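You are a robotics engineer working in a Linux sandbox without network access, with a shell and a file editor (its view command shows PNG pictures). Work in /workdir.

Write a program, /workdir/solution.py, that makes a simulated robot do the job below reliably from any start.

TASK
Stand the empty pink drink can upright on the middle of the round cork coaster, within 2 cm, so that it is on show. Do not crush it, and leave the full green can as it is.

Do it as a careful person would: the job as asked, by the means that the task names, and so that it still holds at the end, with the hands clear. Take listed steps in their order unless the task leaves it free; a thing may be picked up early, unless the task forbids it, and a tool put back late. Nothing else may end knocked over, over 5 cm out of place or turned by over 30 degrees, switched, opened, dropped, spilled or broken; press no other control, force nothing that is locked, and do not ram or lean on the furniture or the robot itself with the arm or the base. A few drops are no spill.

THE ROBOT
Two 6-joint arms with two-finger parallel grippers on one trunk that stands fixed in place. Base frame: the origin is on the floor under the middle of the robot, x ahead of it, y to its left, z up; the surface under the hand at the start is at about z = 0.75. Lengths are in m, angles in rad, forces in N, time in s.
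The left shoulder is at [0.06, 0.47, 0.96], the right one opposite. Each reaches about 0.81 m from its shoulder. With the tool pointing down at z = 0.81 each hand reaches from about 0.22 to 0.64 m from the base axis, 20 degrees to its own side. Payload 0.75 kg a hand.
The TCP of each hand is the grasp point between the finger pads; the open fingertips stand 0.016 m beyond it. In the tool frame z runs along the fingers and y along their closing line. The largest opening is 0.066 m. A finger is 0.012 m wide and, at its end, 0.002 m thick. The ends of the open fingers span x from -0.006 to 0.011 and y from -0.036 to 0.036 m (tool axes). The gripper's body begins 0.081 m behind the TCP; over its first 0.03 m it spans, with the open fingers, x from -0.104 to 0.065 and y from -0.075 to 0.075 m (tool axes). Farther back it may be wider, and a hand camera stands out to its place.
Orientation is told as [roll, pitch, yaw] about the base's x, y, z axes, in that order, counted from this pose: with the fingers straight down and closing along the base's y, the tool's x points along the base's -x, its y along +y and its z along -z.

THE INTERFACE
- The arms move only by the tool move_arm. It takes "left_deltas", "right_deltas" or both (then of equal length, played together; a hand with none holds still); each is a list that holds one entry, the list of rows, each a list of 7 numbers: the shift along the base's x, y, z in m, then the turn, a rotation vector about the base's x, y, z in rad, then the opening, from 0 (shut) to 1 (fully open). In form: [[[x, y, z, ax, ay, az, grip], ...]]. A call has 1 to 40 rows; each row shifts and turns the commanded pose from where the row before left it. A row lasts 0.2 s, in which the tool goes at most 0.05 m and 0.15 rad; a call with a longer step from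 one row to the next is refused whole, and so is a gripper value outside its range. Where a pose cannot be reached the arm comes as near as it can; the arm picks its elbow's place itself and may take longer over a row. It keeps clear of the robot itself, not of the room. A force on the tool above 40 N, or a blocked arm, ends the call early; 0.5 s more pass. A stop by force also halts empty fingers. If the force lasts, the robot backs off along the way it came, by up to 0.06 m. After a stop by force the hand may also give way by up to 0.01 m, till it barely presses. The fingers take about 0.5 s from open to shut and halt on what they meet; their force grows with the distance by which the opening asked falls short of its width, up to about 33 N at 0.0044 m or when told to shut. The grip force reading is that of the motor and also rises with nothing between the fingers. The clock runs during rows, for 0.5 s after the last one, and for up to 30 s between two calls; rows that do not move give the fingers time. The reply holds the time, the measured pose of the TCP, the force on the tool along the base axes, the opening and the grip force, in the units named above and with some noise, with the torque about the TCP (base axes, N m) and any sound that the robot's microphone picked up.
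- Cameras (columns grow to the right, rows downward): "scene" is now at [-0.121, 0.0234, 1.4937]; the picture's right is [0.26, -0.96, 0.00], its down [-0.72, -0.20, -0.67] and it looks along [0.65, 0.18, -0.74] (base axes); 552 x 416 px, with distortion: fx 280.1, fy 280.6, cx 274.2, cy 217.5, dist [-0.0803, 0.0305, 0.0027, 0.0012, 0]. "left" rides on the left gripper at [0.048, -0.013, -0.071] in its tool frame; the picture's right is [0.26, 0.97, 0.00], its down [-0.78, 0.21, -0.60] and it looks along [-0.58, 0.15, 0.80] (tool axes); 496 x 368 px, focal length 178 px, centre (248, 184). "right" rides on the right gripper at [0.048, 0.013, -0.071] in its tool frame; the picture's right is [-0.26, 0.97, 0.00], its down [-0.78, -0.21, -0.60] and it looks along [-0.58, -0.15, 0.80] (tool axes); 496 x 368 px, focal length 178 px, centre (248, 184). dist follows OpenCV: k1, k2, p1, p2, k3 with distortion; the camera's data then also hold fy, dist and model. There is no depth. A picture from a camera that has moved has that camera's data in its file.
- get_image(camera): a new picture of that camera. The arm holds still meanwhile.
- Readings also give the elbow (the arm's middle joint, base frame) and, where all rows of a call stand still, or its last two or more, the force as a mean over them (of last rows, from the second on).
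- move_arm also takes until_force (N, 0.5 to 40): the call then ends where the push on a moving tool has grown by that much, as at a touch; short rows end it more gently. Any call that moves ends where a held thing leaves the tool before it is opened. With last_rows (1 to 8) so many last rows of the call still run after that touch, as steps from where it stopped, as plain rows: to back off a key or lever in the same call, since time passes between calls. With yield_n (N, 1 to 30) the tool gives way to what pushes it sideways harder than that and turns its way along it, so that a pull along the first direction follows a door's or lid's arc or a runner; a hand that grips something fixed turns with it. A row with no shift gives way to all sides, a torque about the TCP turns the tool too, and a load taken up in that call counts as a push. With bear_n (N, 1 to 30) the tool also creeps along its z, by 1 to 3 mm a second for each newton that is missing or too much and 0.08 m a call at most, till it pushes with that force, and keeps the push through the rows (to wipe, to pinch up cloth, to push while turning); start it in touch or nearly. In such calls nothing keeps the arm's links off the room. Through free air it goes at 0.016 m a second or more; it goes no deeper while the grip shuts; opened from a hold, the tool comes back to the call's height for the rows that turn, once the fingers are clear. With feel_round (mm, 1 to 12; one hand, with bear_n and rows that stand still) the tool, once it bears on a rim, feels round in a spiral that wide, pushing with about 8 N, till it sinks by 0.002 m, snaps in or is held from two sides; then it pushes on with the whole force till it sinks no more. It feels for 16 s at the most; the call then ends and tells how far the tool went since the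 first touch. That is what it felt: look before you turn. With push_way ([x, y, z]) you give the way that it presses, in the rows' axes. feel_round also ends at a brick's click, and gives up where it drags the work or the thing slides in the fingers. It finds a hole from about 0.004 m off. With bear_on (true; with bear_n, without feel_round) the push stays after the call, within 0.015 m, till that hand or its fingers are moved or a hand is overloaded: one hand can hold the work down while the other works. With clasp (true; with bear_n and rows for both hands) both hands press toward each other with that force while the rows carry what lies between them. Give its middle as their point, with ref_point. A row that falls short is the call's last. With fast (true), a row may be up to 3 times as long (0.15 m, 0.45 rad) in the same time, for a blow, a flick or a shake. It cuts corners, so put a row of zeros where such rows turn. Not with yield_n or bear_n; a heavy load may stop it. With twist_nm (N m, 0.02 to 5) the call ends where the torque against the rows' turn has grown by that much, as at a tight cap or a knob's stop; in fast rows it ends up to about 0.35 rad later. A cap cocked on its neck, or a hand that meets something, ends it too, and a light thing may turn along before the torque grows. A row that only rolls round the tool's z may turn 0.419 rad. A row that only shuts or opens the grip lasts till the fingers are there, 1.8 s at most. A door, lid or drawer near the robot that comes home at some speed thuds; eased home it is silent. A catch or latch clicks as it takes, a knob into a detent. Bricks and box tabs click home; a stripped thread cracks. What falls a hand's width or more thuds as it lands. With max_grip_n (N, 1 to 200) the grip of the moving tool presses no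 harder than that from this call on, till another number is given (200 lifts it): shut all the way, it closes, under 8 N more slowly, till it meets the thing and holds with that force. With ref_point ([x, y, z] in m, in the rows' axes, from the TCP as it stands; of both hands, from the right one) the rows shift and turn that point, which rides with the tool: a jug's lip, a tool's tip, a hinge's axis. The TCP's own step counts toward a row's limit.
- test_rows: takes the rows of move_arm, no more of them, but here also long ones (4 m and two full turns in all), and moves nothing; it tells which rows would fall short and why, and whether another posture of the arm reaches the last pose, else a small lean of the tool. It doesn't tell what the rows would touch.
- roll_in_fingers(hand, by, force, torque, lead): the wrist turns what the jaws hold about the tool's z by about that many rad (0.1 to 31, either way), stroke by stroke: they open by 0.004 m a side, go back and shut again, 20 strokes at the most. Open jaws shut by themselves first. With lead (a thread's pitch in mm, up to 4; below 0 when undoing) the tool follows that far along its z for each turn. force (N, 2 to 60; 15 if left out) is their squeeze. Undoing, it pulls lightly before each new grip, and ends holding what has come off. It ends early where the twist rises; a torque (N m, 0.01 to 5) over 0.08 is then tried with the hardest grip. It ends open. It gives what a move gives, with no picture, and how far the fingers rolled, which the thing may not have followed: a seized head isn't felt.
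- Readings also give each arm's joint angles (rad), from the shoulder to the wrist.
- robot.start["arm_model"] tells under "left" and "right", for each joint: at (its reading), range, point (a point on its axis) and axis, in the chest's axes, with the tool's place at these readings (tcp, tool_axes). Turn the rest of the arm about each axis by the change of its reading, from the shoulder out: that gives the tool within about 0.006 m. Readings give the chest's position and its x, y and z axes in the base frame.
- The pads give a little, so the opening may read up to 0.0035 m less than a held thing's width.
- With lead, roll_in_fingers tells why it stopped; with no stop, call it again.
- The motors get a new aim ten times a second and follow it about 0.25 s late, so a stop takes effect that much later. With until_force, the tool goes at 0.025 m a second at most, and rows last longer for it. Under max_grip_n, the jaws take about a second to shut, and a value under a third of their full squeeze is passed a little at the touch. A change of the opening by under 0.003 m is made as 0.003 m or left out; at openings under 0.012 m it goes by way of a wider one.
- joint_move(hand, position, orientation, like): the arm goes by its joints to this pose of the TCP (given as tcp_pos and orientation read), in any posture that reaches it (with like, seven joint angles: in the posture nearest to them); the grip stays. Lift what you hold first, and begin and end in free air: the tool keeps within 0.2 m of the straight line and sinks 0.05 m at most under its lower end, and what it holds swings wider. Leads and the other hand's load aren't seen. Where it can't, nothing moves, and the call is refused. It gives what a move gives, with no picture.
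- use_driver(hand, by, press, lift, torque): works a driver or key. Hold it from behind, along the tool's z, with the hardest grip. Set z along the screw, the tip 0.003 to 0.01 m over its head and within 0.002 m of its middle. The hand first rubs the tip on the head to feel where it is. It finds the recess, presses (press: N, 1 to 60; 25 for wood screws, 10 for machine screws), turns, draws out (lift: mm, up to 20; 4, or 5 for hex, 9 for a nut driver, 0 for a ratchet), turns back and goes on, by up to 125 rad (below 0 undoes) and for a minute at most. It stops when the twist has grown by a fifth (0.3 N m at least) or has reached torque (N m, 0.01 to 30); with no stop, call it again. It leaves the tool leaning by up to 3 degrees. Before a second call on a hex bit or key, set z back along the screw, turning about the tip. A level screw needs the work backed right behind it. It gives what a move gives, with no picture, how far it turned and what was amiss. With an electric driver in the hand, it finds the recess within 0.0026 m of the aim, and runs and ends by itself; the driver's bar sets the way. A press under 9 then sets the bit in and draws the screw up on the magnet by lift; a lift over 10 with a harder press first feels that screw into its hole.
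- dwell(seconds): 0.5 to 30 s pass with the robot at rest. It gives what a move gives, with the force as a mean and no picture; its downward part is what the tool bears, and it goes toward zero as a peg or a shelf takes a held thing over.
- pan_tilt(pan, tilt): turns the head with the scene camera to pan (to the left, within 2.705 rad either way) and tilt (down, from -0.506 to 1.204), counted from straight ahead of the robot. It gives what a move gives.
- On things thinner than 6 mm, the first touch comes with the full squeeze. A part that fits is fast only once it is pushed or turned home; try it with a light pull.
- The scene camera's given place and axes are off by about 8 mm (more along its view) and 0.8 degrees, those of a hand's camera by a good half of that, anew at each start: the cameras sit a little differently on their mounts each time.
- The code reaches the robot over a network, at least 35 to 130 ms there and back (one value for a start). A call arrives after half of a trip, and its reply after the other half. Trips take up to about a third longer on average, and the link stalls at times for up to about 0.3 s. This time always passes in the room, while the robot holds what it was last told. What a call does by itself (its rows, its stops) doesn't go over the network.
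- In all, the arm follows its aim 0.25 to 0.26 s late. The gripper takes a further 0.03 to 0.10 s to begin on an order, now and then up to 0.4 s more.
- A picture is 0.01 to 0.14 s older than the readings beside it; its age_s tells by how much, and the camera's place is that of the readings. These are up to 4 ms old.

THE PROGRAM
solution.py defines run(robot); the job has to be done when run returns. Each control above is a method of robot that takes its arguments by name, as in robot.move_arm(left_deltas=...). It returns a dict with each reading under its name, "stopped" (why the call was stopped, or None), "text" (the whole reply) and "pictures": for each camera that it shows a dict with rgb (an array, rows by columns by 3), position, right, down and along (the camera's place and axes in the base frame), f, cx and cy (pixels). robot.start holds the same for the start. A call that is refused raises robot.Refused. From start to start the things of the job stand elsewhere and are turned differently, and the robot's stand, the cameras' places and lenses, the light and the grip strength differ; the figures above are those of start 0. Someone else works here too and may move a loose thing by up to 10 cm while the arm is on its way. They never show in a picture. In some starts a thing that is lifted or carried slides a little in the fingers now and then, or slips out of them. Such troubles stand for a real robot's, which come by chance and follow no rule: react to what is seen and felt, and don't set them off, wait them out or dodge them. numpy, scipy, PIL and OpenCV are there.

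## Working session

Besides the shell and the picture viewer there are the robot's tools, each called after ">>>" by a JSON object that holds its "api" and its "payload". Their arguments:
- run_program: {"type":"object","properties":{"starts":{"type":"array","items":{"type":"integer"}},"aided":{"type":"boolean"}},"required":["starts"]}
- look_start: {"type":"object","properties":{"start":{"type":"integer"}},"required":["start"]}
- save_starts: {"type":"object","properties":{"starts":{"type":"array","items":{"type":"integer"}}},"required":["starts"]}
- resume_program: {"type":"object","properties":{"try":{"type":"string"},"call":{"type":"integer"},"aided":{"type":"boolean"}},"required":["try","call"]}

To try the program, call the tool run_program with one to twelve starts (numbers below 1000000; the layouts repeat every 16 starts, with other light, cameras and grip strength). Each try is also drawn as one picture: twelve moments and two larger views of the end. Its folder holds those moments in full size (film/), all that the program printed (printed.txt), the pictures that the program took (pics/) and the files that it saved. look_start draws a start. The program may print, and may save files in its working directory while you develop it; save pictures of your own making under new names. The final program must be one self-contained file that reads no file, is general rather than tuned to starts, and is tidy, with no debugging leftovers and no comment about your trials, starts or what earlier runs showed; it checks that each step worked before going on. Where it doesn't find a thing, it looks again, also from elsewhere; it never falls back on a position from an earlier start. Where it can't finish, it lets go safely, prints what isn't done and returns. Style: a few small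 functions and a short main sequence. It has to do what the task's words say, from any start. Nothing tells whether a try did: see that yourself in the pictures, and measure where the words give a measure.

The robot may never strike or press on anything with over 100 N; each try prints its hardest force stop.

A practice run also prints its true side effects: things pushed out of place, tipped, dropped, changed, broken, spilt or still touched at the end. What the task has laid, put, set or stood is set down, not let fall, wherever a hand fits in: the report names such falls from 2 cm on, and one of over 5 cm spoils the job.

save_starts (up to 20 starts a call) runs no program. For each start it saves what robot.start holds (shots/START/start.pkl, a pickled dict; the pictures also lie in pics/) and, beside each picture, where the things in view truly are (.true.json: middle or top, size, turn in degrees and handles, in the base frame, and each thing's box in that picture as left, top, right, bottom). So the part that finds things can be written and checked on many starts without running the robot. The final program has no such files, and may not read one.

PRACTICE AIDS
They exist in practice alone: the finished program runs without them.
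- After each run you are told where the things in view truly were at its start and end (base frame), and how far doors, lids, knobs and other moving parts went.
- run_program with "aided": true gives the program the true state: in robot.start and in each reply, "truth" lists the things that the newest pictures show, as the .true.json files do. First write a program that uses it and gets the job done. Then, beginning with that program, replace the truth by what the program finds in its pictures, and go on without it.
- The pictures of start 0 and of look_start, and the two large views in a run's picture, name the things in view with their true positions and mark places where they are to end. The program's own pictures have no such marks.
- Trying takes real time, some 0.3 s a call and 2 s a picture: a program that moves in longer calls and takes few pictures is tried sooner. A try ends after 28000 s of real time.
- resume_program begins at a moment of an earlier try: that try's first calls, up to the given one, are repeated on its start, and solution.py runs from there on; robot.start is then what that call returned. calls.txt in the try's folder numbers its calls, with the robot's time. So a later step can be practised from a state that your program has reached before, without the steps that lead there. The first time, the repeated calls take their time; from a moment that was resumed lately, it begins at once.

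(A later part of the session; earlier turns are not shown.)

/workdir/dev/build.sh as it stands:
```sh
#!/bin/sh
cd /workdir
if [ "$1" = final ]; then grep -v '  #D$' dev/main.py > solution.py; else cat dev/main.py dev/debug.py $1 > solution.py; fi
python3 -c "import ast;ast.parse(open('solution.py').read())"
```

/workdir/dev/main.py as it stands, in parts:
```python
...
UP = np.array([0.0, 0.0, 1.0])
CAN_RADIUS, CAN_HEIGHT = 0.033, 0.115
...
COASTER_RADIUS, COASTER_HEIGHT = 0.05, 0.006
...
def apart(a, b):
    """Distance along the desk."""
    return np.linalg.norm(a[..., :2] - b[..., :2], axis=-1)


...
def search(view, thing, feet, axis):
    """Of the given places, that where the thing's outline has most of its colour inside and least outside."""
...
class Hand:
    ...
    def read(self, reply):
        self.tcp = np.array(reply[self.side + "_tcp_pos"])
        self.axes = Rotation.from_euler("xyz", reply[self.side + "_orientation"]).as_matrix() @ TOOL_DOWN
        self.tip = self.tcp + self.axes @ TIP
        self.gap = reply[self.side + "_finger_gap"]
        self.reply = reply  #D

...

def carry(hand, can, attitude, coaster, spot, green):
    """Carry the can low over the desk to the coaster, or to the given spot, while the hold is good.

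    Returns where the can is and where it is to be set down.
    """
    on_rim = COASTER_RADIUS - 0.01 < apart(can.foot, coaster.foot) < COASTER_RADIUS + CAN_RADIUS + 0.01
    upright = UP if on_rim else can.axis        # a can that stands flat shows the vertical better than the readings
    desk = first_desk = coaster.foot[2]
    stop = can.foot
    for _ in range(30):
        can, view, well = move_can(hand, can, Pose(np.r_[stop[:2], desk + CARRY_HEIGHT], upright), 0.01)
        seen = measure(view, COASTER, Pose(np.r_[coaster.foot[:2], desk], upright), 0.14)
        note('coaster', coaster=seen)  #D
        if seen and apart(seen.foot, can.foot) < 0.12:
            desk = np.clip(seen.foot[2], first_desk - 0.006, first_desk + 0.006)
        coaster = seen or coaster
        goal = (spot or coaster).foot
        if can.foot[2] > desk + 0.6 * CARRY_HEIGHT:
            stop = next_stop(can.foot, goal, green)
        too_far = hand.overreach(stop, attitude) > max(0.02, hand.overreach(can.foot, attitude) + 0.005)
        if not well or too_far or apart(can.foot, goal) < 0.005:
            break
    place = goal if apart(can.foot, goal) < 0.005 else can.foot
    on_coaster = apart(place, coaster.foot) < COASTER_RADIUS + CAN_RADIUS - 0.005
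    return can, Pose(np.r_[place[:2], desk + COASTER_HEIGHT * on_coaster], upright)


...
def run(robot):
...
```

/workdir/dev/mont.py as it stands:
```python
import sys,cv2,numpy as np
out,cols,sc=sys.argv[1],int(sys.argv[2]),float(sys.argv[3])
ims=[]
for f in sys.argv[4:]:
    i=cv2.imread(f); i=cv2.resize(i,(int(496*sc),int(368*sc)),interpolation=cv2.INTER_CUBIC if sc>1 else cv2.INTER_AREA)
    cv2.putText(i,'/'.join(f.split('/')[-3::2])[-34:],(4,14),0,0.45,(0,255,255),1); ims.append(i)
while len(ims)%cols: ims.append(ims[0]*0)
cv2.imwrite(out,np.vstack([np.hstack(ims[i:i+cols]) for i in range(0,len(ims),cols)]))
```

>>> {"api": "run_program", "payload": {"starts": [154,152,190], "aided": true}}

```text
start 154: the program ran to its end; ended at 123 s after 123 calls; force stops 0; side effects: can tipped; picture: runs/030_start154/film.png
truly, at the start (base frame, m): empty drink can middle [0.556, -0.103, 0.807], turned 77.0 degrees; coaster top [0.43, 0.061, 0.756], turned 35.0 degrees; coaster middle [0.43, 0.061, 0.753], turned 35.0 degrees; drink can middle [0.467, -0.25, 0.807], turned -90.0 degrees; pen middle [0.633, 0.05, 0.755], turned -88.0 degrees; smart watch middle [0.675, 0.115, 0.755], turned 2.0 degrees; buckle watch strap middle [0.673, 0.168, 0.752], turned to 0.9 degrees (shut -20.0, open 75.0); long watch strap middle [0.677, 0.05, 0.752], turned to 0.8 degrees (shut -20.0, open 75.0); red usb stick middle [0.665, -0.176, 0.754], turned 45.0 degrees
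truly, at the end (base frame, m): empty drink can middle [0.505, -0.026, 0.782], turned 43.0 degrees; coaster top [0.43, 0.061, 0.756], turned 35.0 degrees; drink can middle [0.467, -0.25, 0.807], turned -90.0 degrees; socket block switch middle [0.428, -0.65, 0.791], turned to 7.0 degrees (shut -7.0, open 7.0); desk lamp middle [0.596, 0.692, 0.955], turned 85.0 degrees; mouse dock plug middle [0.584, -0.65, 0.805], turned -90.0 degrees; coaster middle [0.43, 0.061, 0.753], turned 35.0 degrees
truly, parts that move: buckle watch strap turns from -20 (shut) to 75 (open) degrees: 0.9 at the start, 0.9 to 0.9 on the way, 0.9 at the end; long watch strap turns from -20 (shut) to 75 (open) degrees: 0.8 at the start, 0.8 to 0.8 on the way, 0.8 at the end; socket block switch turns from -7 (shut) to 7 (open) degrees: 7 at the start, 7 to 7 on the way, 7 at the end; space bar slides from 0 (shut) to 4 (open) mm: -0 at the start, -0 to -0 on the way, -0 at the end; second alt key slides from 0 (shut) to 4 (open) mm: -0 at the start, -0 to -0 on the way, -0 at the end; function key slides from 0 (shut) to 4 (open) mm: -0 at the start, -0 to -0 on the way, -0 at the end; menu key slides from 0 (shut) to 4 (open) mm: -0 at the start, -0 to -0 on the way, -0 at the end; second control key slides from 0 (shut) to 4 (open) mm: -0 at the start, -0 to -0 on the way, -0 at the end
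PLAN right cost 0.45 lean/turn [-0.45  0.  ] None
SETBACK injected edge 0.059
SETBACK no standing pink can was found
SETBACK no standing pink can was found
SETBACK no standing pink can was found
SETBACK no standing pink can was found
SETBACK no standing pink can was found
SETBACK no standing pink can was found
SETBACK no standing pink can was found
SETBACK no standing pink can was found
Not done: no standing pink can was found

start 152: the program ran to its end; ended at 125 s after 121 calls; force stops 0; side effects: none; picture: runs/030_start152/film.png
truly, at the start (base frame, m): empty drink can middle [0.36, 0.046, 0.807], turned -170.0 degrees; coaster top [0.472, 0.247, 0.756], turned -19.0 degrees; drink can middle [0.465, -0.155, 0.807], turned -90.0 degrees; coaster middle [0.472, 0.247, 0.753], turned -19.0 degrees; blue phone middle [0.622, 0.305, 0.754], turned 11.0 degrees; pen middle [0.583, 0.05, 0.755], turned -88.0 degrees; earbud case lid middle [0.605, -0.1, 0.771], turned to -0.0 degrees (shut 0.0, open 105.0); desk lamp middle [0.546, 0.692, 0.955], turned 85.0 degrees; earbud case middle [0.605, -0.1, 0.758], turned -98.0 degrees; yellow pencil middle [0.642, 0.598, 0.828], turned -86.0 degrees; pen pot middle [0.628, 0.585, 0.799], turned -90.0 degrees; buckle watch strap middle [0.623, 0.168, 0.752], turned to 0.9 degrees (shut -20.0, open 75.0); long watch strap middle [0.627, 0.05, 0.752], turned to 0.8 degrees (shut -20.0, open 75.0); red usb stick middle [0.615, -0.176, 0.754], turned 45.0 degrees; smart watch middle [0.625, 0.115, 0.755], turned 2.0 degrees; desk lamp switch middle [0.486, 0.74, 0.772], slid to -0.0 (shut 0.0, open 0.002)
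truly, at the end (base frame, m): empty drink can middle [0.47, 0.242, 0.813], turned -133.0 degrees; coaster top [0.471, 0.246, 0.756], turned -19.0 degrees; socket block switch middle [0.378, -0.65, 0.791], turned to 7.0 degrees (shut -7.0, open 7.0); coaster middle [0.471, 0.246, 0.753], turned -19.0 degrees; drink can middle [0.465, -0.155, 0.807], turned -90.0 degrees; desk lamp middle [0.546, 0.692, 0.955], turned 85.0 degrees; mouse dock plug middle [0.534, -0.65, 0.805], turned -90.0 degrees; paint brush middle [0.617, -0.315, 0.758], turned -99.0 degrees; mouse dock lead middle [0.603, -0.557, 0.763]; blue phone middle [0.622, 0.305, 0.754], turned 11.0 degrees; blue pencil middle [0.629, 0.599, 0.819], turned -86.0 degrees; yellow pencil middle [0.642, 0.598, 0.828], turned -86.0 degrees; pen pot middle [0.628, 0.585, 0.799], turned -90.0 degrees
truly, parts that move: earbud case lid turns from 0 (shut) to 105 (open) degrees: -0 at the start, -0 to -0 on the way, -0 at the end; buckle watch strap turns from -20 (shut) to 75 (open) degrees: 0.9 at the start, 0.9 to 0.9 on the way, 0.9 at the end; long watch strap turns from -20 (shut) to 75 (open) degrees: 0.8 at the start, 0.8 to 0.8 on the way, 0.8 at the end; desk lamp switch slides from 0 (shut) to 2 (open) mm: -0 at the start, -0 to -0 on the way, -0 at the end; socket block switch turns from -7 (shut) to 7 (open) degrees: 7 at the start, 7 to 7 on the way, 7 at the end; control key slides from 0 (shut) to 4 (open) mm: -0 at the start, -0 to -0 on the way, -0 at the end; system key slides from 0 (shut) to 4 (open) mm: -0 at the start, -0 to -0 on the way, -0 at the end; alt key slides from 0 (shut) to 4 (open) mm: -0 at the start, -0 to -0 on the way, -0 at the end
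PLAN left cost 0.15 lean/turn [-0.15  0.  ] None
SETBACK injected edge 0.074
PLAN left cost 0.15 lean/turn [-0.15  0.  ] None
The pink can stands on the middle of the coaster.

start 190: the program ran to its end; ended at 116 s after 110 calls; force stops 0; side effects: none; picture: runs/030_start190/film.png
truly, at the start (base frame, m): empty drink can middle [0.382, 0.092, 0.807], turned -73.0 degrees; coaster top [0.398, 0.222, 0.756], turned 4.0 degrees; drink can middle [0.415, -0.17, 0.807], turned -90.0 degrees; desk lamp middle [0.496, 0.642, 0.955], turned 85.0 degrees; blue pencil middle [0.579, 0.549, 0.819], turned -86.0 degrees; yellow pencil middle [0.592, 0.548, 0.828], turned -86.0 degrees; coaster middle [0.398, 0.222, 0.753], turned 4.0 degrees; pen pot middle [0.578, 0.535, 0.799], turned -90.0 degrees; pen middle [0.533, 0.0, 0.755], turned -88.0 degrees; blue phone middle [0.572, 0.255, 0.754], turned 11.0 degrees; earbud case lid middle [0.555, -0.15, 0.771], turned to -0.0 degrees (shut 0.0, open 105.0); desk lamp switch middle [0.436, 0.69, 0.772], slid to -0.0 (shut 0.0, open 0.002); desk lamp plug middle [0.585, 0.726, 0.9], turned -11.0 degrees; long watch strap middle [0.577, 0.0, 0.752], turned to 0.8 degrees (shut -20.0, open 75.0); earbud case middle [0.555, -0.15, 0.758], turned -98.0 degrees; smart watch middle [0.575, 0.065, 0.755], turned 2.0 degrees
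truly, at the end (base frame, m): empty drink can middle [0.396, 0.227, 0.813], turned -84.0 degrees; coaster middle [0.398, 0.225, 0.753], turned 4.0 degrees; drink can middle [0.415, -0.17, 0.807], turned -90.0 degrees; desk lamp middle [0.496, 0.642, 0.955], turned 85.0 degrees; socket block switch middle [0.328, -0.7, 0.791], turned to 7.0 degrees (shut -7.0, open 7.0); paint brush middle [0.567, -0.365, 0.758], turned -99.0 degrees; blue pencil middle [0.579, 0.549, 0.819], turned -86.0 degrees; yellow pencil middle [0.592, 0.548, 0.828], turned -86.0 degrees; pen pot middle [0.578, 0.535, 0.799], turned -90.0 degrees; blue phone middle [0.572, 0.255, 0.754], turned 11.0 degrees; mouse dock plug middle [0.484, -0.7, 0.805], turned -90.0 degrees; red usb stick middle [0.565, -0.226, 0.754], turned 45.0 degrees; mouse dock lead middle [0.553, -0.607, 0.763]; earbud case lid middle [0.555, -0.15, 0.771], turned to -0.0 degrees (shut 0.0, open 105.0); second control key middle [0.648, -0.309, 0.776], slid to -0.0 (shut 0.0, open 0.004); earbud case middle [0.555, -0.15, 0.758], turned -98.0 degrees
truly, parts that move: earbud case lid turns from 0 (shut) to 105 (open) degrees: -0 at the start, -0 to -0 on the way, -0 at the end; desk lamp switch slides from 0 (shut) to 2 (open) mm: -0 at the start, -0 to -0 on the way, -0 at the end; long watch strap turns from -20 (shut) to 75 (open) degrees: 0.8 at the start, 0.8 to 0.8 on the way, 0.8 at the end; second control key slides from 0 (shut) to 4 (open) mm: -0 at the start, -0 to -0 on the way, -0 at the end; socket block switch turns from -7 (shut) to 7 (open) degrees: 7 at the start, 7 to 7 on the way, 7 at the end; buckle watch strap turns from -20 (shut) to 75 (open) degrees: 0.9 at the start, 0.9 to 0.9 on the way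, 0.9 at the end; control key slides from 0 (shut) to 4 (open) mm: -0 at the start, -0 to -0 on the way, -0 at the end; system key slides from 0 (shut) to 4 (open) mm: -0 at the start, -0 to -0 on the way, -0 at the end
PLAN left cost 0.15 lean/turn [-0.15  0.  ] None
SETBACK injected edge 0.066
PLAN left cost 0.15 lean/turn [-0.15  0.  ] None
The pink can stands on the middle of the coaster.
```

```bash
cd /workdir && cut -c1-220 runs/030_start154/log.txt | head -36; ls runs/030_start154/pics | grep right.png | tr '\n' ' '
```

```text
survey can=[556.3 -109.9 750.0] coaster=[423.3 56.1 750.0] green=[472.0 -264.0 750.0] | cal 0.99 [-1.0 -2.2 -4.4];cal 0.97 [0.1 -2.1 4.1];pink can 0.69 0.89;coaster 0.95 1.00;green 0.57
PLAN right cost 0.45 lean/turn [-0.45  0.  ] None
straddle 0 can=[557.0 -96.1 753.5]/[-0.3 -2.6] off(x -49.6 y 8.7 d -48.8) gap 65.9/0.1 F[-16 -12 0] t11 TRUE[556 -103 807] 0 rel 3 | cal 0.94 [0.3 -3.1 4.1];pink can 0.80 0.91
straddle 1 can=[556.2 -97.7 753.7]/[0.0 -2.2] off(x -4.5 y 0.4 d -31.7) gap 65.9/0.0 F[-20 -14 -2] t12 TRUE[556 -103 807] 0 rel 2 | cal 0.99 [0.3 -3.1 4.2];pink can 0.69 0.91
straddle 2 can=[556.2 -98.2 752.3]/[0.5 -2.0] off(x 1.7 y -1.8 d -13.3) gap 65.9/0.1 F[-19 -14 -1] t15 TRUE[556 -103 807] 0 rel 1 | cal 0.99 [0.2 -2.8 4.3];pink can 0.71 0.89
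straddle 3 can=[557.3 -98.8 752.8]/[-0.1 -2.1] off(x 0.9 y -2.0 d 1.4) gap 65.9/0.0 F[0 1 3] t18 TRUE[556 -103 807] 0 rel 1 | cal 1.00 [0.1 -2.6 4.5];pink can 0.77 0.92
straddle 3 can=[557.3 -98.7 752.6]/[-0.0 -2.3] off(x -0.4 y 1.4 d 5.7) gap 65.9/0.0 F[5 3 4] t20 TRUE[556 -103 807] 0 rel 2 | cal 1.00 [0.1 -2.8 4.5];pink can 0.79 0.88
straddle 4 can=[557.9 -98.8 752.7]/[-0.3 -2.3] off(x 0.3 y 0.0 d 14.7) gap 65.9/0.1 F[3 3 6] t22 TRUE[556 -103 808] 0 rel 2 | cal 1.00 [0.1 -2.6 4.5];pink can 0.80 0.89
straddle 5 can=[558.5 -99.2 752.7]/[-0.7 -2.6] off(x 1.6 y 0.1 d 42.0) gap 65.9/0.0 F[3 3 7] t25 TRUE[556 -102 807] 0 rel 3 | cal 0.99 [0.2 -2.7 4.6];pink can 0.98 0.90
shut can=[558.5 -99.2 751.5]/[-0.4 -2.3] off(x 0.5 y -0.0 d 42.6) gap 64.7/6.2 F[0 0 7] t28 TRUE[556 -102 807] 0 rel 3 | pink can 1.00 0.98
SETBACK injected edge 0.059
held can=[562.6 -96.9 770.4]/[-2.3 -3.3] off(x -0.2 y 0.0 d 43.2) aim=[558.5 -99.2 770.5] gap 64.7/5.2 F[1 0 -8] t32 TRUE[558 -101 826] 3 rel 3 | pink can 0.99 0.96
coaster coaster=None | coaster 0.61 0.73
held can=[542.9 -72.8 773.2]/[-0.3 -2.6] off(x -0.1 y 0.2 d 43.0) aim=[543.1 -74.0 770.5] gap 64.7/4.4 F[-6 -4 4] t37 TRUE[541 -77 829] 0 rel 3 | pink can 0.99 0.94
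coaster coaster=[433.1 65.8 757.3]/[0.6 -2.4] | coaster 1.00 1.00
held can=[525.1 -50.9 768.3]/[-0.3 -2.3] off(x -0.2 y 0.0 d 42.8) aim=[523.3 -50.0 770.5] gap 64.7/4.0 F[-9 -8 4] t38 TRUE[523 -55 824] 0 rel 3 | pink can 0.99 0.98
coaster coaster=[432.5 64.4 757.0]/[0.5 -2.2] | coaster 1.00 1.00
held can=[503.8 -30.0 767.8]/[-0.1 -2.1] off(x -0.1 y 0.1 d 42.9) aim=[505.3 -28.3 770.5] gap 64.7/4.5 F[-15 -15 0] t40 TRUE[502 -34 824] 0 rel 2 | pink can 0.98 0.94
coaster coaster=[431.7 65.4 755.4]/[0.3 -2.1] | coaster 1.00 1.00
held can=[485.5 -5.1 774.3]/[0.3 -2.0] off(x -1.2 y -0.3 d 41.7) aim=[484.9 -6.8 774.4] gap 64.7/4.3 F[-17 -18 -1] t42 TRUE[483 -10 831] 1 rel 3 | pink can 0.98 0.98
coaster coaster=[430.6 66.8 753.8]/[0.2 -2.1] | coaster 1.00 1.00
held can=[465.1 17.5 776.1]/[-0.9 -2.5] off(x -0.6 y -0.2 d 42.4) aim=[465.5 17.3 772.8] gap 64.7/4.9 F[-5 -7 4] t44 TRUE[462 13 832] 2 rel 3 | pink can 0.98 1.00
coaster coaster=[430.6 65.3 753.7]/[0.5 -2.4] | coaster 1.00 0.96
held can=[463.1 19.4 762.6]/[-0.1 -2.2] off(x -0.7 y -0.1 d 42.3) aim=[462.5 20.7 764.7] gap 64.7/4.9 F[-17 -20 1] t46 TRUE[461 14 819] 1 rel 2 | pink can 0.98 0.96
held can=[463.3 20.7 759.2]/[-0.2 -2.2] off(x -0.8 y -0.2 d 42.1) aim=[462.5 20.7 757.7] gap 64.7/4.9 F[-11 -13 4] t47 TRUE[461 16 816] 1 rel 2 | pink can 0.98 0.98
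NIP 1 0.0647
sliding can=[461.4 27.6 757.8]/[2.0 -4.0] off(x -2.7 y -0.1 d 33.2) gap 65.9/0.0 F[17 22 -3] t57 TRUE[462 21 813] 2 rel 6 | cal 1.00 [0.2 -2.6 4.7];pink can 0.98 0.98
sliding can=[461.2 28.1 757.6]/[1.5 -3.2] off(x -4.4 y -0.1 d 16.5) gap 65.9/0.0 F[17 22 -3] t59 TRUE[461 22 813] 2 rel 5 | cal 1.00 [0.2 -2.6 4.6];pink can 0.85 0.94
sliding can=None gap 65.9/0.0 F[7 9 -5] t62 TRUE[478 4 812] 25 rel 3 | cal 1.00 [0.2 -2.6 4.6];pink can 0.52 0.34
risen gap 65.9/0.1 F[20 24 4] t67 TRUE[505 -26 782] 90 rel 5 | 
survey can=None coaster=[422.7 56.5 750.0] green=[472.0 -264.0 750.0] | pink can 0.38 0.28;coaster 0.88 1.00;green 0.57
survey can=None coaster=[422.7 56.5 750.0] green=[472.0 -264.0 750.0] | pink can 0.40 0.28
survey can=None coaster=[422.7 56.5 750.0] green=[472.0 -264.0 750.0] | pink can 0.37 0.23
survey can=None coaster=[422.7 56.5 750.0] green=[472.0 -264.0 750.0] | cal 1.00 [-0.8 -2.2 -4.4];pink can 0.06 0.00
survey can=None coaster=[422.7 56.5 750.0] green=[472.0 -264.0 750.0] | cal 0.99 [0.2 -2.6 4.6];pink can 0.24 0.16
SETBACK no standing pink can was found
000_right.png 007_right.png 010_right.png 012_right.png 016_right.png 019_right.png 021_right.png 024_right.png 027_right.png 032_right.png 037_right.png 039_right.png 041_right.png 044_right.png 046_right.png 048_right.png 051_right.png 060_right.png 063_right.png 066_right.png 079_right.png 087_right.png 095_right.png 103_right.png 111_right.png 119_right.png 127_right.png 135_right.png 
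```

```bash
cd /workdir && python3 - <<'EOF'
s=open('dev/main.py').read()
def rep(a,b):
    global s
    assert s.count(a)==1,a
    s=s.replace(a,b)
rep('''def carry(hand, can,''','''def over_rim(can, coaster):
    """Whether the can is where it can't stand flat, partly over the coaster and partly beside it."""
    return COASTER_RADIUS - 0.018 < apart(can.foot, coaster.foot) < COASTER_RADIUS + CAN_RADIUS + 0.005


def carry(hand, can,''')
rep('''    on_rim = COASTER_RADIUS - 0.01 < apart(can.foot, coaster.foot) < COASTER_RADIUS + CAN_RADIUS + 0.01
    upright = UP if on_rim else can.axis        # a can that stands flat shows the vertical better than the readings
''','''    upright = UP if over_rim(can, coaster) else can.axis    # standing flat, it shows the true vertical
''')
rep('''        if not well or too_far or apart(can.foot, goal) < 0.005:
''','''        if apart(can.foot, goal) < 0.005 or (too_far or not well) and not over_rim(can, coaster):
''')
rep("apart(place, coaster.foot) < COASTER_RADIUS + CAN_RADIUS - 0.005","apart(place, coaster.foot) < COASTER_RADIUS")
open('dev/main.py','w').write(s)
EOF
cat > dev/exp14.py <<'EOF'

# inject: from near the coaster's rim on, the first carry is told that the hold is poor
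_mc=move_can
STATE={'n':0}
def move_can(hand,can,aim,pace,**k):
    c,v,w=_mc(hand,can,aim,pace,**k)
    for t in hand.reply.get('truth',[]):
        if 'centre' in t: STATE[t['name']]=np.array(t['centre'])
    d=apart(STATE['coaster'],STATE['empty drink can'])
    if pace!=0.01 and STATE['n']: STATE['n']=99
    if pace==0.01 and d<0.08 and STATE['n']<99:
        STATE['n']+=1;print('SETBACK injected poor hold at %.3f'%d);w=False
    return c,v,w
EOF
dev/build.sh dev/exp14.py
```

```text
(no output)
```

>>> {"api": "run_program", "payload": {"starts": [154,191], "aided": true}}

```text
start 154: the program ran to its end; ended at 92 s after 73 calls; force stops 0; side effects: none; picture: runs/031_start154/film.png
truly, at the start (base frame, m): empty drink can middle [0.556, -0.103, 0.807], turned 77.0 degrees; coaster top [0.43, 0.061, 0.756], turned 35.0 degrees; coaster middle [0.43, 0.061, 0.753], turned 35.0 degrees; drink can middle [0.467, -0.25, 0.807], turned -90.0 degrees; pen middle [0.633, 0.05, 0.755], turned -88.0 degrees; smart watch middle [0.675, 0.115, 0.755], turned 2.0 degrees; buckle watch strap middle [0.673, 0.168, 0.752], turned to 0.9 degrees (shut -20.0, open 75.0); long watch strap middle [0.677, 0.05, 0.752], turned to 0.8 degrees (shut -20.0, open 75.0); red usb stick middle [0.665, -0.176, 0.754], turned 45.0 degrees
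truly, at the end (base frame, m): empty drink can middle [0.431, 0.053, 0.813], turned 84.0 degrees; coaster top [0.43, 0.061, 0.756], turned 35.0 degrees; drink can middle [0.467, -0.25, 0.807], turned -90.0 degrees; socket block switch middle [0.428, -0.65, 0.791], turned to 7.0 degrees (shut -7.0, open 7.0); desk lamp middle [0.596, 0.692, 0.955], turned 85.0 degrees; coaster middle [0.43, 0.061, 0.753], turned 35.0 degrees
truly, parts that move: buckle watch strap turns from -20 (shut) to 75 (open) degrees: 0.9 at the start, 0.9 to 0.9 on the way, 0.9 at the end; long watch strap turns from -20 (shut) to 75 (open) degrees: 0.8 at the start, 0.8 to 0.8 on the way, 0.8 at the end; socket block switch turns from -7 (shut) to 7 (open) degrees: 7 at the start, 7 to 7 on the way, 7 at the end; space bar slides from 0 (shut) to 4 (open) mm: -0 at the start, -0 to -0 on the way, -0 at the end; second alt key slides from 0 (shut) to 4 (open) mm: -0 at the start, -0 to -0 on the way, -0 at the end; function key slides from 0 (shut) to 4 (open) mm: -0 at the start, -0 to -0 on the way, -0 at the end; menu key slides from 0 (shut) to 4 (open) mm: -0 at the start, -0 to -0 on the way, -0 at the end; alt key slides from 0 (shut) to 4 (open) mm: -0 at the start, -0 to -0 on the way, -0 at the end
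PLAN right cost 0.45 lean/turn [-0.45  0.  ] None
SETBACK the can is no longer where it was
PLAN right cost 0.47 lean/turn [-0.45  0.  ] None
SETBACK injected poor hold at 0.066
SETBACK injected poor hold at 0.038
SETBACK injected poor hold at 0.007
The pink can stands on the middle of the coaster.

start 191: the program ran to its end; ended at 68 s after 62 calls; force stops 0; side effects: none; picture: runs/031_start191/film.png
truly, at the start (base frame, m): empty drink can middle [0.372, 0.102, 0.807], turned 106.0 degrees; coaster top [0.436, 0.34, 0.756], turned 14.0 degrees; drink can middle [0.415, -0.143, 0.807], turned -90.0 degrees; coaster middle [0.436, 0.34, 0.753], turned 14.0 degrees; desk lamp middle [0.496, 0.742, 0.955], turned 85.0 degrees; blue pencil middle [0.579, 0.649, 0.819], turned -86.0 degrees; yellow pencil middle [0.592, 0.648, 0.828], turned -86.0 degrees; earbud case lid middle [0.555, -0.05, 0.771], turned to -0.0 degrees (shut 0.0, open 105.0); pen pot middle [0.578, 0.635, 0.799], turned -90.0 degrees; blue phone middle [0.572, 0.355, 0.754], turned 11.0 degrees; earbud case middle [0.555, -0.05, 0.758], turned -98.0 degrees; pen middle [0.533, 0.1, 0.755], turned -88.0 degrees; red usb stick middle [0.565, -0.126, 0.754], turned 45.0 degrees; long watch strap middle [0.577, 0.1, 0.752], turned to 0.8 degrees (shut -20.0, open 75.0); smart watch middle [0.575, 0.165, 0.755], turned 2.0 degrees; desk lamp switch middle [0.436, 0.79, 0.772], slid to -0.0 (shut 0.0, open 0.002)
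truly, at the end (base frame, m): empty drink can middle [0.434, 0.329, 0.813], turned 134.0 degrees; socket block switch middle [0.328, -0.6, 0.791], turned to 7.0 degrees (shut -7.0, open 7.0); coaster middle [0.436, 0.339, 0.753], turned 14.0 degrees; mouse dock plug middle [0.484, -0.6, 0.805], turned -90.0 degrees; drink can middle [0.415, -0.143, 0.807], turned -90.0 degrees; mouse dock lead middle [0.553, -0.507, 0.763]; blue phone middle [0.572, 0.355, 0.754], turned 11.0 degrees; paint brush middle [0.567, -0.265, 0.758], turned -99.0 degrees; desk lamp middle [0.496, 0.742, 0.955], turned 85.0 degrees; buckle watch strap middle [0.573, 0.218, 0.752], turned to 0.9 degrees (shut -20.0, open 75.0); blue pencil middle [0.579, 0.649, 0.819], turned -86.0 degrees; yellow pencil middle [0.592, 0.648, 0.828], turned -86.0 degrees; pen pot middle [0.578, 0.635, 0.799], turned -90.0 degrees; smart watch middle [0.575, 0.165, 0.755], turned 2.0 degrees
truly, parts that move: earbud case lid turns from 0 (shut) to 105 (open) degrees: -0 at the start, -0 to -0 on the way, -0 at the end; long watch strap turns from -20 (shut) to 75 (open) degrees: 0.8 at the start, 0.8 to 0.8 on the way, 0.8 at the end; desk lamp switch slides from 0 (shut) to 2 (open) mm: -0 at the start, -0 to -0 on the way, -0 at the end; buckle watch strap turns from -20 (shut) to 75 (open) degrees: 0.9 at the start, 0.9 to 0.9 on the way, 0.9 at the end; socket block switch turns from -7 (shut) to 7 (open) degrees: 7 at the start, 7 to 7 on the way, 7 at the end; control key slides from 0 (shut) to 4 (open) mm: -0 at the start, -0 to -0 on the way, -0 at the end; system key slides from 0 (shut) to 4 (open) mm: -0 at the start, -0 to -0 on the way, -0 at the end; alt key slides from 0 (shut) to 4 (open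) mm: -0 at the start, -0 to -0 on the way, -0 at the end
PLAN left cost 0.15 lean/turn [-0.15  0.  ] None
SETBACK injected poor hold at 0.072
SETBACK injected poor hold at 0.041
SETBACK injected poor hold at 0.012
The pink can stands on the middle of the coaster.
```

```bash
cd /workdir && cp dev/main.py dev/main_v4.py && dev/build.sh final && wc solution.py && awk 'length>120{print FILENAME": "FNR": "length}' solution.py; python3 -m pyflakes solution.py 2>&1 | head; grep -n -E "LOG|note\(|mm\(|truth|open\(" solution.py; sed -n '/^# -* moving/,$p' solution.py
```

```text
  541  3426 26564 solution.py
python3.13: No module named pyflakes
252:        if self.is_open():
289:    def is_open(self):
295:            if not self.is_open():
298:        return self.is_open()
# ---------------------------------------------------------------------------- moving

def turn_between(a, b):
    return Rotation.from_matrix(b @ a.T).as_rotvec()


def tilting(a, b):
    """The shortest rotation that takes direction a to direction b."""
    return Rotation.align_vectors([b], [a])[0].as_matrix()


class Hand:
    """One arm with its gripper and camera. Places are those of the point between the fingertips."""

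    def __init__(self, robot, side):
        self.robot, self.side, self.shoulder = robot, side, SHOULDER[side]
        self.opening, self.finger_pictures = 1.0, []
        self.times_blocked = np.zeros(len(ATTITUDES))
        self.read(robot.start)
        picture = robot.start["pictures"][side]
        given = View(picture)
        self.mount, self.mount_error = ((given.position - self.tcp) @ self.axes, given.axes @ self.axes), np.zeros(6)
        self.view(picture)

    def read(self, reply):
        self.tcp = np.array(reply[self.side + "_tcp_pos"])
        self.axes = Rotation.from_euler("xyz", reply[self.side + "_orientation"]).as_matrix() @ TOOL_DOWN
        self.tip = self.tcp + self.axes @ TIP
        self.gap = reply[self.side + "_finger_gap"]

    def view(self, picture):
        if self.is_open():
            given = View(picture, *self.mount)
            self.finger_pictures.append(-np.log(given.rgb.mean(2) + 10))
            self.mount_error = calibrate(given, np.mean(self.finger_pictures, 0), self.mount_error)
        shift, turn = self.mount_error[:3], Rotation.from_rotvec(self.mount_error[3:]).as_matrix()
        view = View(picture, self.tcp + self.axes @ (self.mount[0] + shift), self.mount[1] @ (self.axes @ turn).T)
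        for side in (1, -1):
            corners = view.project(self.tcp + (FINGER + [0, self.gap / 2, 0]) * [1, side, 1] @ self.axes.T)
            corners[[0, 3]] += 3 * (corners[[0, 3]] - corners[[1, 2]])
            view.hide(corners, 3)
        return view

    def look(self):
        return self.view(self.robot.get_image(camera=self.side)["pictures"][self.side])

    def step(self, shift=np.zeros(3), turn=np.zeros(3), pace=0.03, **options):
        """Shift and turn the tool, `pace` metres a row; tell whether that ran to its end."""
        count = int(np.clip(np.ceil(max(np.linalg.norm(shift) / pace, np.linalg.norm(turn) / 0.12)), 1, 39))
        rows = np.array([[*shift / count, *turn / count, self.opening]] * count + [[0] * 6 + [self.opening]])
        reply = self.robot.move_arm(**{self.side + "_deltas": [rows.tolist()]}, **options)
        self.read(reply)
        return not reply["stopped"]

    def go(self, tip, axes, pace=0.03, within=0.004, tries=3):
        """Move to a pose, and again by what the joints' friction has left of the way; False if stopped."""
        for _ in range(tries):
            if not self.step(tip - axes @ TIP - self.tcp, turn_between(self.axes, axes), pace):
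                return False
            if np.linalg.norm(tip - self.tip) < within and np.linalg.norm(turn_between(self.axes, axes)) < 0.02:
                break
        return True

    def set_jaws(self, opening, force=GRIP_FORCE):
        self.opening = opening
        self.step(max_grip_n=force)
        self.step()

    def is_open(self):
        return self.opening == 1 and self.gap > OPEN_GAP - 0.0007

    def open_jaws(self):
        """Opening from the can's width is so small a change that the jaws make it only after a light nip."""
        for force in NIP_FORCES:
            if not self.is_open():
                self.set_jaws(0.0, force)
                self.set_jaws(1.0)
        return self.is_open()

    def holds(self):
        return self.opening == 0 and self.gap > LEAST_HELD_GAP

    def bearing(self, point):
        """The turn about the vertical from straight ahead to the line from the shoulder to a point."""
        away = point[:2] - self.shoulder
        return Rotation.from_euler("z", np.arctan2(away[1], away[0])).as_matrix()

    def overreach(self, point, attitude):
        """By how much the arm would be stretched beyond ease with its fingertips at a point."""
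        wrist = point - WRIST_TO_TIP * (self.bearing(point) @ attitude)[..., 2]
        return np.maximum(apart(wrist, self.shoulder) - WRIST_REACH, 0)

    def park(self):
        """Go to this arm's own side, high over the cans and out of the head camera's way."""
        home = np.array([0.29, 0.85 * self.shoulder[1], DESK + 0.24])
        if np.linalg.norm(home - self.tip) > 0.03:
            self.go(home, self.bearing(home) @ TOOL_DOWN, tries=1)


# ---------------------------------------------------------------------------- planning

def views(robot, hands):
    """Views of the desk, one after another for as long as they are asked for."""
    for pan in (0.0, 0.4, -0.4):
        robot.pan_tilt(pan=pan, tilt=0.95)
        yield View(robot.get_image(camera="scene")["pictures"]["scene"])
    for hand in hands:
        yield hand.look()


def survey(robot, hands):
    """Park the hands; find the pink can, the coaster and, if it is there, the green can."""
    for hand in hands:
        hand.park()
    can = coaster = green = None
    for view in views(robot, hands):
        seen = find(view, PINK_CAN)
        if seen:
            view.hide_can(seen)
        coaster, green = coaster or find(view, COASTER), green or find(view, GREEN_CAN)
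        if seen and coaster and apart(seen.foot, coaster.foot) < COASTER_RADIUS:
            sight = view.position - seen.foot - CAN_HEIGHT / 2 * UP
            seen = Pose(seen.foot + COASTER_HEIGHT * sight / sight[2], UP)      # it stands higher than the desk
        can = can or seen
        if can and coaster and green:
            break
    if not (can and coaster):
        raise Setback("no standing pink can was found" if coaster else "the coaster was not found")
    return can, coaster, green


def best_attitude(hand, green, *feet):
    """The least awkward way for a hand to hold the can at all these places: (awkwardness, attitude)."""
    cost = LEAN + 3 * np.maximum(LEAN - 0.5, 0) + 0.15 * np.abs(TURN) + hand.times_blocked
    for foot in feet:
        tip = foot + (CAN_HEIGHT - GRIP_DEPTH) * UP
        cost = cost + 40 * hand.overreach(tip, ATTITUDES)
        if green:
            bulges = tip + (BULGES - TIP) @ (hand.bearing(tip) @ ATTITUDES).swapaxes(1, 2)
            room = np.maximum(apart(bulges, green.foot) - CAN_RADIUS, bulges[..., 2] - DESK - CAN_HEIGHT)
            cost = cost + 2000 * np.maximum(0.025 - room.min(1), 0) ** 2
    return cost.min(), ATTITUDES[cost.argmin()]


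def plan(hands, can, coaster, green):
    """The hand, its attitude and, if it can't well reach the coaster, a spot where the other takes over."""
    choices = []
    for hand, other in (hands, hands[::-1]):
        choices.append((*best_attitude(hand, green, can.foot, coaster.foot), hand, None))
        for spot in np.linspace(can.foot, coaster.foot, 20):
            if apart(spot, coaster.foot) > COASTER_RADIUS + CAN_RADIUS + 0.015 and apart(spot, can.foot) > 0.04:
                first, attitude = best_attitude(hand, green, can.foot, spot)
                second = best_attitude(other, green, spot, coaster.foot)[0]
                choices.append((max(first, second) + 0.1 * (first + second) + 0.25, attitude, hand, Pose(spot, UP)))
    cost, attitude, hand, spot = min(choices, key=lambda choice: choice[0])
    return hand, attitude, spot


# ---------------------------------------------------------------------------- the job

def depth(hand, can):
    """How far below the can's top the fingertips are."""
    return CAN_HEIGHT - (hand.tip - can.foot) @ can.axis


def straddle(hand, can, attitude):
    """Bring the open fingers down on both sides of the can's wall, looking before each step."""
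    # Height of the fingertips over the can's top, and the sideways miss allowed before going lower.
    stages = [(0.07, 0.03), (0.035, 0.006), (0.012, 0.003), (-0.002, 0.0016), (-0.02, 0.003), (-GRIP_DEPTH, 0.003)]
    stage = 0
    for _ in range(20):
        height, allowed = stages[stage]
        axes = tilting(UP, can.axis) @ hand.bearing(can.foot) @ attitude
        behind = max(height - 0.03, 0) * axes[:, 0]         # from behind, the wall is seen better
        free = hand.go(can.foot + (CAN_HEIGHT + height) * can.axis + behind, axes, 0.03 if height > 0.02 else 0.004,
                       within=max(allowed, 0.002), tries=2 if -0.01 < height < 0.05 else 1)
        before, can = can, measure(hand.look(), PINK_CAN, can, 0.14)
        if can is None or apart(can.foot, before.foot) > (0.05 if stage == 0 else 0.015):
            raise Setback("the can is no longer where it was")
        if not free or depth(hand, can) < -height - 0.012:
            hand.times_blocked += np.linalg.norm(ATTITUDES - attitude, axis=(1, 2)) < 0.3
            raise Setback("the hand was blocked on its way to the can")
        ahead, aside, _ = (can.foot + (CAN_HEIGHT - depth(hand, can)) * can.axis - hand.tip) @ hand.axes
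        if abs(aside) < allowed and stage < len(stages) - 1:
            stage += 1
        elif abs(aside) < allowed and abs(ahead) < 0.004 and depth(hand, can) > GRIP_DEPTH - 0.005:
            return can
    raise Setback("the fingers could not be lined up with the can")


def grip(hand, can):
    """Shut the jaws gently; return where the can then is."""
    hand.set_jaws(0.0)
    can = measure(hand.look(), PINK_CAN, can, 0.01)
    if not (can and hand.holds()):
        raise Setback("the fingers did not take hold of the can")
    return can


def move_can(hand, can, aim, pace, **accuracy):
    """Move the held can to a pose. Return where it then is, the view of it, and whether all went well."""
    held = Pose((can.foot - hand.tip) @ hand.axes, can.axis @ hand.axes)
    axes = hand.bearing(aim.foot) @ hand.bearing(can.foot).T @ tilting(can.axis, aim.axis) @ hand.axes
    arrived = hand.go(aim.foot - axes @ held.foot, axes, pace, **accuracy)
    if not arrived:
        hand.step()
    view = hand.look()
    expected = Pose(hand.tip + hand.axes @ held.foot, hand.axes @ held.axis)
    seen = measure(view, PINK_CAN, expected, 0.01, 0.025)
    if not hand.holds():
        raise Setback("the can has slipped out of the fingers")
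    can = seen or expected
    view.hide_can(can)
    return can, view, arrived and seen is not None and depth(hand, can) > LEAST_DEPTH


def next_stop(start, goal, green):
    """The next point on the way, which bends round the green can."""
    way = (goal - start) * [1, 1, 0]
    stop = start + way * min(1, STRIDE / max(np.linalg.norm(way), 1e-6))
    if green and apart(stop, green.foot) < min(0.1, apart(goal, green.foot)):
        stop = stop + unit((stop - green.foot) * [1, 1, 0]) * (0.1 - apart(stop, green.foot))
    return stop


def over_rim(can, coaster):
    """Whether the can is where it can't stand flat, partly over the coaster and partly beside it."""
    return COASTER_RADIUS - 0.018 < apart(can.foot, coaster.foot) < COASTER_RADIUS + CAN_RADIUS + 0.005


def carry(hand, can, attitude, coaster, spot, green):
    """Carry the can low over the desk to the coaster, or to the given spot, while the hold is good.

    Returns where the can is and where it is to be set down.
    """
    upright = UP if over_rim(can, coaster) else can.axis    # standing flat, it shows the true vertical
    desk = first_desk = coaster.foot[2]
    stop = can.foot
    for _ in range(30):
        can, view, well = move_can(hand, can, Pose(np.r_[stop[:2], desk + CARRY_HEIGHT], upright), 0.01)
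        seen = measure(view, COASTER, Pose(np.r_[coaster.foot[:2], desk], upright), 0.14)
        if seen and apart(seen.foot, can.foot) < 0.12:
            desk = np.clip(seen.foot[2], first_desk - 0.006, first_desk + 0.006)
        coaster = seen or coaster
        goal = (spot or coaster).foot
        if can.foot[2] > desk + 0.6 * CARRY_HEIGHT:
            stop = next_stop(can.foot, goal, green)
        too_far = hand.overreach(stop, attitude) > max(0.02, hand.overreach(can.foot, attitude) + 0.005)
        if apart(can.foot, goal) < 0.005 or (too_far or not well) and not over_rim(can, coaster):
            break
    place = goal if apart(can.foot, goal) < 0.005 else can.foot
    on_coaster = apart(place, coaster.foot) < COASTER_RADIUS
    return can, Pose(np.r_[place[:2], desk + COASTER_HEIGHT * on_coaster], upright)


def set_down(hand, can, place):
    """Lower the can slowly until it is seen to be down, or is pushed up in the fingers."""
    for height in (0.005, -0.002, -0.003):
        before = depth(hand, can)
        can, _, _ = move_can(hand, can, Pose(place.foot + height * UP, place.axis), 0.003, within=0.003, tries=2)
        if height < 0 and (can.foot[2] < place.foot[2] + 0.002 or depth(hand, can) > before + 0.002):
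            break
    return can


def slide_off(hand, can):
    """Raise the open fingers off the wall of the standing can; tell whether it stayed behind.

    The can is not quite round and may stick. A twist, made while pressing it down, finds a narrower place.
    """
    tip, axes = hand.tip, hand.axes
    for _ in range(15):
        hand.go(tip + 0.013 * can.axis, axes, 0.004, within=0.003)
        seen = measure(hand.look(), PINK_CAN, Pose(can.foot + 0.015 * UP, can.axis), 0.005, 0.015)
        if seen and seen.foot[2] > can.foot[2] + 0.006:
            hand.go(tip, axes, 0.004, within=0.003)
            if depth(hand, can) > MOST_DEPTH:
                break
            tip, axes = tip - 0.008 * can.axis, Rotation.from_rotvec(0.1 * can.axis).as_matrix() @ axes
            hand.go(tip, axes, 0.002, tries=2)
        elif depth(hand, can) > 0.008:
            tip = tip + 0.013 * can.axis
        else:
            return True
    return False


def let_go(hand, can):
    """Open the jaws and draw them up and back, clear of the cans; tell whether they came free."""
    if not hand.open_jaws() or (can and not slide_off(hand, can)):
        return False
    hand.go(hand.tip + 0.045 * (UP - hand.axes[:, 2]), hand.axes, 0.008, tries=2)
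    return True


def transfer(hand, attitude, can, coaster, spot, green):
    """Take the can and stand it on the coaster or the spot. The places are those of the survey."""
    held = grip(hand, straddle(hand, can, attitude))
    shift = held.foot - can.foot        # how this arm's readings differ from the survey
    coaster, spot, green = (thing and Pose(thing.foot + shift, UP) for thing in (coaster, spot, green))
    return set_down(hand, *carry(hand, held, attitude, coaster, spot, green))


def run(robot):
    hands = [Hand(robot, side) for side in SHOULDER]
    for rounds_left in reversed(range(9)):
        hand, placed, trouble = None, None, "the can is not on the middle of the coaster"
        try:
            can, coaster, green = survey(robot, hands)
            if apart(can.foot, coaster.foot) < TOLERANCE:
                print("The pink can stands on the middle of the coaster.")
                return
            if rounds_left:
                hand, attitude, spot = plan(hands, can, coaster, green)
                placed = transfer(hand, attitude, can, coaster, spot, green)
        except (Setback, robot.Refused) as setback:
            trouble = str(setback)
        if hand and not let_go(hand, placed):
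            trouble = "the jaws do not come off the can"
            break
    print("Not done:", trouble)
```

```bash
cd /workdir && python3 - <<'EOF'
import glob,re,numpy as np
for f in sorted(glob.glob('runs/01[58]*/log.txt')+glob.glob('runs/02[56]*/log.txt')):
    L=open(f).read().splitlines()
    i=max(k for k,l in enumerate(L) if l.startswith('PLAN'))
    cs=[l for l in L[i:] if l.startswith('coaster')]
    sv=[l for l in L[:i] if l.startswith('survey')][-1];sh=[l for l in L[i:] if l.startswith('shut')][0]
    p=lambda l:np.array(re.search(r'can=\[(\S+) (\S+) (\S+?)\]',l).groups(),float)
    tr=[np.array(m.groups(),float) for l in L for m in [re.search(r'TRUE\[(-?\d+) (-?\d+)',l)] if m and l.startswith(('straddle','risen'))]
    mv=[l for l in L if 'no longer' in l]
    print(f[5:17],L[i].split()[1],L[i].split('lean/turn')[1][:14],'shift',(p(sh)-p(sv)).round(0),[('' if 'None' in l else '*')+' '.join(l.split()[-2:]) for l in cs[-4:]])
EOF
grep -h -A2 "no longer" runs/0{15,18,25,26,27,29,31}*/log.txt -B3 | grep -E "^(survey|straddle 0|risen)" | sed -E 's/^(survey can=[^]]*\]).*/\1/; s/^(straddle 0|risen).*(TRUE[^]]*\]).*/\1 \2/' | tr '\n' ';' | fold -w 200
```

```text
015_start101 left  [-0.5  0. ] N shift [ 2. -2. -1.] ['0.00 0.00', '0.44 0.00', '0.61 0.11', '0.39 0.50']
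015_start103 right  [-0.15  0.  ] shift [-6.  2. -2.] ['0.54 0.62', '0.55 1.00', '*0.88 1.00', '*0.89 1.00']
015_start106 right  [-0.5  0. ] N shift [-4. -2.  2.] ['*1.00 1.00', '*1.00 1.00', '*0.78 1.00', '*0.85 1.00']
015_start107 left  [-0.5  0. ] N shift [-19.  -5.   8.] ['*0.74 1.00', '*0.87 1.00', '0.56 1.00', '0.46 0.96']
015_start109 left  [-0.25  0.  ] shift [ 22. -17.   0.] ['*0.97 1.00', '*1.00 1.00', '*0.89 1.00', '*0.82 1.00']
015_start112 right  [-0.35  0.  ] shift [18. -1.  1.] ['*0.70 0.83', '*0.90 1.00', '*0.85 1.00', '*0.82 1.00']
015_start113 left  [-0.15  0.  ] shift [  2. -20.   1.] ['*0.97 0.93', '*1.00 1.00', '*0.86 1.00', '*0.86 1.00']
015_start99/ left  [-0.15  0.  ] shift [-4. 10.  2.] ['*0.96 1.00', '*0.99 0.97', '*0.94 1.00', '*0.70 0.97']
018_start114 left  [-0.2  0. ] N shift [-13.  -4.  -3.] ['*1.00 0.94', '*0.97 1.00', '*0.74 1.00', '*0.67 0.92']
018_start116 left  [-0.15  0.  ] shift [-1. -4.  0.] ['*1.00 0.97', '*1.00 1.00', '*0.92 1.00', '*0.89 1.00']
018_start118 left  [-0.15  0.  ] shift [ -8. -13.   2.] ['*1.00 0.96', '*1.00 1.00', '*0.86 1.00', '*0.83 0.97']
018_start119 right  [-0.15  0.  ] shift [ 2. -4. -3.] ['0.54 1.00', '*0.84 0.97', '*0.81 1.00', '*0.93 1.00']
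018_start120 left  [-0.15  0.  ] shift [-3. -4.  1.] ['*1.00 1.00', '*1.00 0.98', '*1.00 1.00', '*0.85 1.00']
018_start121 left  [-0.15  0.  ] shift [ -5. -14.  -0.] ['*1.00 0.95', '*1.00 1.00', '*0.85 1.00', '*0.90 0.97']
018_start122 right  [-0.5  0. ] N shift [-16.  16.   2.] ['*0.94 0.96', '0.69 0.52', '*0.63 1.00', '*0.78 1.00']
018_start123 left  [-0.5  0. ] N shift [  2. -11.   7.] ['*1.00 1.00', '*0.95 0.91', '*0.96 0.95', '0.47 0.55']
018_start124 left  [-0.15  0.  ] shift [-4.  7.  1.] ['*0.98 1.00', '*1.00 1.00', '*0.92 1.00', '*0.81 0.97']
018_start125 left  [-0.6  0. ] N shift [-20.  -4.   2.] ['0.42 0.23', '0.51 0.68', '0.47 0.95']
018_start126 left  [-0.15  0.  ] shift [-7. -7.  0.] ['*1.00 1.00', '*1.00 0.98', '*0.95 1.00', '*0.77 1.00']
018_start127 left  [-0.15  0.  ] shift [-14.  10.  -1.] ['*1.00 1.00', '*0.89 0.97']
025_start160 right  [-0.35 -0.4 ] shift [ 3.  9. -1.] ['*0.98 0.91', '*1.00 0.97', '*0.82 1.00', '*0.81 1.00']
025_start161 left  [-0.2  0. ] N shift [-9.  7.  1.] ['*1.00 1.00', '*0.95 1.00', '*0.87 1.00', '*0.82 1.00']
025_start162 left  [-0.35  0.  ] shift [-5. 10. -3.] ['*0.97 0.97', '*0.92 1.00', '*0.78 1.00', '*0.79 1.00']
025_start163 left  [-0.4  0. ] N shift [13. -0.  1.] ['0.39 0.57', '0.54 0.57', '0.49 0.78', '0.49 1.00']
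025_start164 left  [-0.15  0.  ] shift [ -4. -11.   0.] ['*1.00 0.94', '*1.00 1.00', '*0.94 0.92', '*0.92 1.00']
025_start165 left  [-0.6  0. ] N shift [ 3. -4. -0.] ['0.49 0.83', '0.65 0.73', '0.70 0.78', '*0.61 0.95']
025_start166 left  [-0.25  0.  ] shift [-4.  3.  4.] ['*1.00 0.96', '*0.92 1.00', '*0.80 1.00', '*0.81 1.00']
025_start167 right  [-0.15  0.4 ] shift [ 2.  3. -2.] ['0.18 0.36', '0.20 0.26', '0.40 1.00', '*0.82 1.00']
026_start168 left  [-0.15  0.  ] shift [ -9. -12.   1.] ['*0.96 1.00', '*1.00 1.00', '*1.00 1.00', '*0.85 1.00']
026_start169 left  [-0.15  0.  ] shift [  6. -14.  -1.] ['*0.97 1.00', '*1.00 1.00', '*0.84 1.00', '*0.76 0.94']
026_start170 right  [-0.5  0. ] N shift [ 9. -6.  2.] ['*0.98 1.00', '*1.00 1.00', '*0.93 1.00', '*0.85 1.00']
026_start171 left  [-0.5  0. ] N shift [-16. -12.   8.] ['*0.86 1.00', '*0.63 1.00', '0.57 0.95', '0.41 0.97']
026_start172 left  [-0.15  0.  ] shift [-4. -5.  2.] ['*0.96 1.00', '*0.92 1.00', '*0.74 1.00', '*0.75 0.97']
026_start173 left  [-0.4  0. ] N shift [-16. -11.   1.] ['*0.97 1.00', '*0.98 1.00', '*0.66 1.00', '*0.67 0.97']
026_start174 left  [-0.15  0.  ] shift [-6.  7.  0.] ['*1.00 1.00', '*1.00 1.00', '*0.79 0.97', '*0.77 1.00']
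026_start175 left  [-0.15  0.  ] shift [-8.  3.  0.] ['*1.00 1.00', '*0.97 1.00', '*0.70 1.00', '*0.83 1.00']
straddle 0 TRUE[471 -11 807];risen TRUE[536 -23 807];straddle 0 TRUE[436 -56 807];risen TRUE[339 -37 807];straddle 0 TRUE[310 147 807];risen TRUE[333 61 807];survey can=[491.1 66.2 750.0];straddle 0 T
RUE[436 64 808];risen TRUE[394 64 807];straddle 0 TRUE[477 -102 807];risen TRUE[406 -81 807];straddle 0 TRUE[369 76 807];risen TRUE[324 -9 807];straddle 0 TRUE[448 -11 807];risen TRUE[542 -37 807];str
addle 0 TRUE[385 -16 807];risen TRUE[464 -48 807];survey can=[475.8 -53.1 750.0];straddle 0 TRUE[310 147 807];risen TRUE[365 219 807];survey can=[372.9 224.1 750.0];straddle 0 TRUE[486 -107 807];risen
 TRUE[517 -27 807];survey can=[518.8 -25.4 750.0];survey can=[485.1 -102.8 750.0];straddle 0 TRUE[483 -153 807];risen TRUE[483 -157 807];survey can=[480.4 -153.6 750.0];survey can=[500.4 -105.6 750.0]
;straddle 0 TRUE[534 -32 807];risen TRUE[534 -32 807];survey can=[557.8 -33.7 750.0];survey can=[485.2 -102.9 750.0];straddle 0 TRUE[494 -48 807];risen TRUE[498 -20 807];survey can=[498.6 -15.4 750.0]
;straddle 0 TRUE[556 -103 807];risen TRUE[486 -118 807];survey can=[485.6 -125.4 750.0];
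```

```bash
cd /workdir && for r in 025_start163 026_start171 018_start125; do ls runs/$r/pics | grep left.png | tr '\n' ' '; echo; done; python3 - <<'EOF'
import glob,subprocess
fs=[]
for r,k in(('025_start163',6),('026_start171',7),('018_start125',3)):
    p=sorted(glob.glob(f'runs/{r}/pics/*_left.png'));fs+=p[-k-2:-k+1]
subprocess.run(['python3','dev/mont.py','/tmp/m.png','3','1']+fs)
EOF
```

```text
000_left.png 007_left.png 010_left.png 012_left.png 015_left.png 018_left.png 020_left.png 024_left.png 028_left.png 033_left.png 037_left.png 039_left.png 041_left.png 044_left.png 046_left.png 048_left.png 051_left.png 053_left.png 056_left.png 059_left.png 067_left.png 069_left.png 072_left.png 
000_left.png 071_left.png 074_left.png 077_left.png 081_left.png 084_left.png 087_left.png 089_left.png 091_left.png 095_left.png 099_left.png 104_left.png 107_left.png 110_left.png 112_left.png 115_left.png 119_left.png 128_left.png 130_left.png 133_left.png 
000_left.png 057_left.png 060_left.png 062_left.png 126_left.png 128_left.png 132_left.png 134_left.png 137_left.png 140_left.png 142_left.png 144_left.png 147_left.png 152_left.png 155_left.png 157_left.png 160_left.png 163_left.png 
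```

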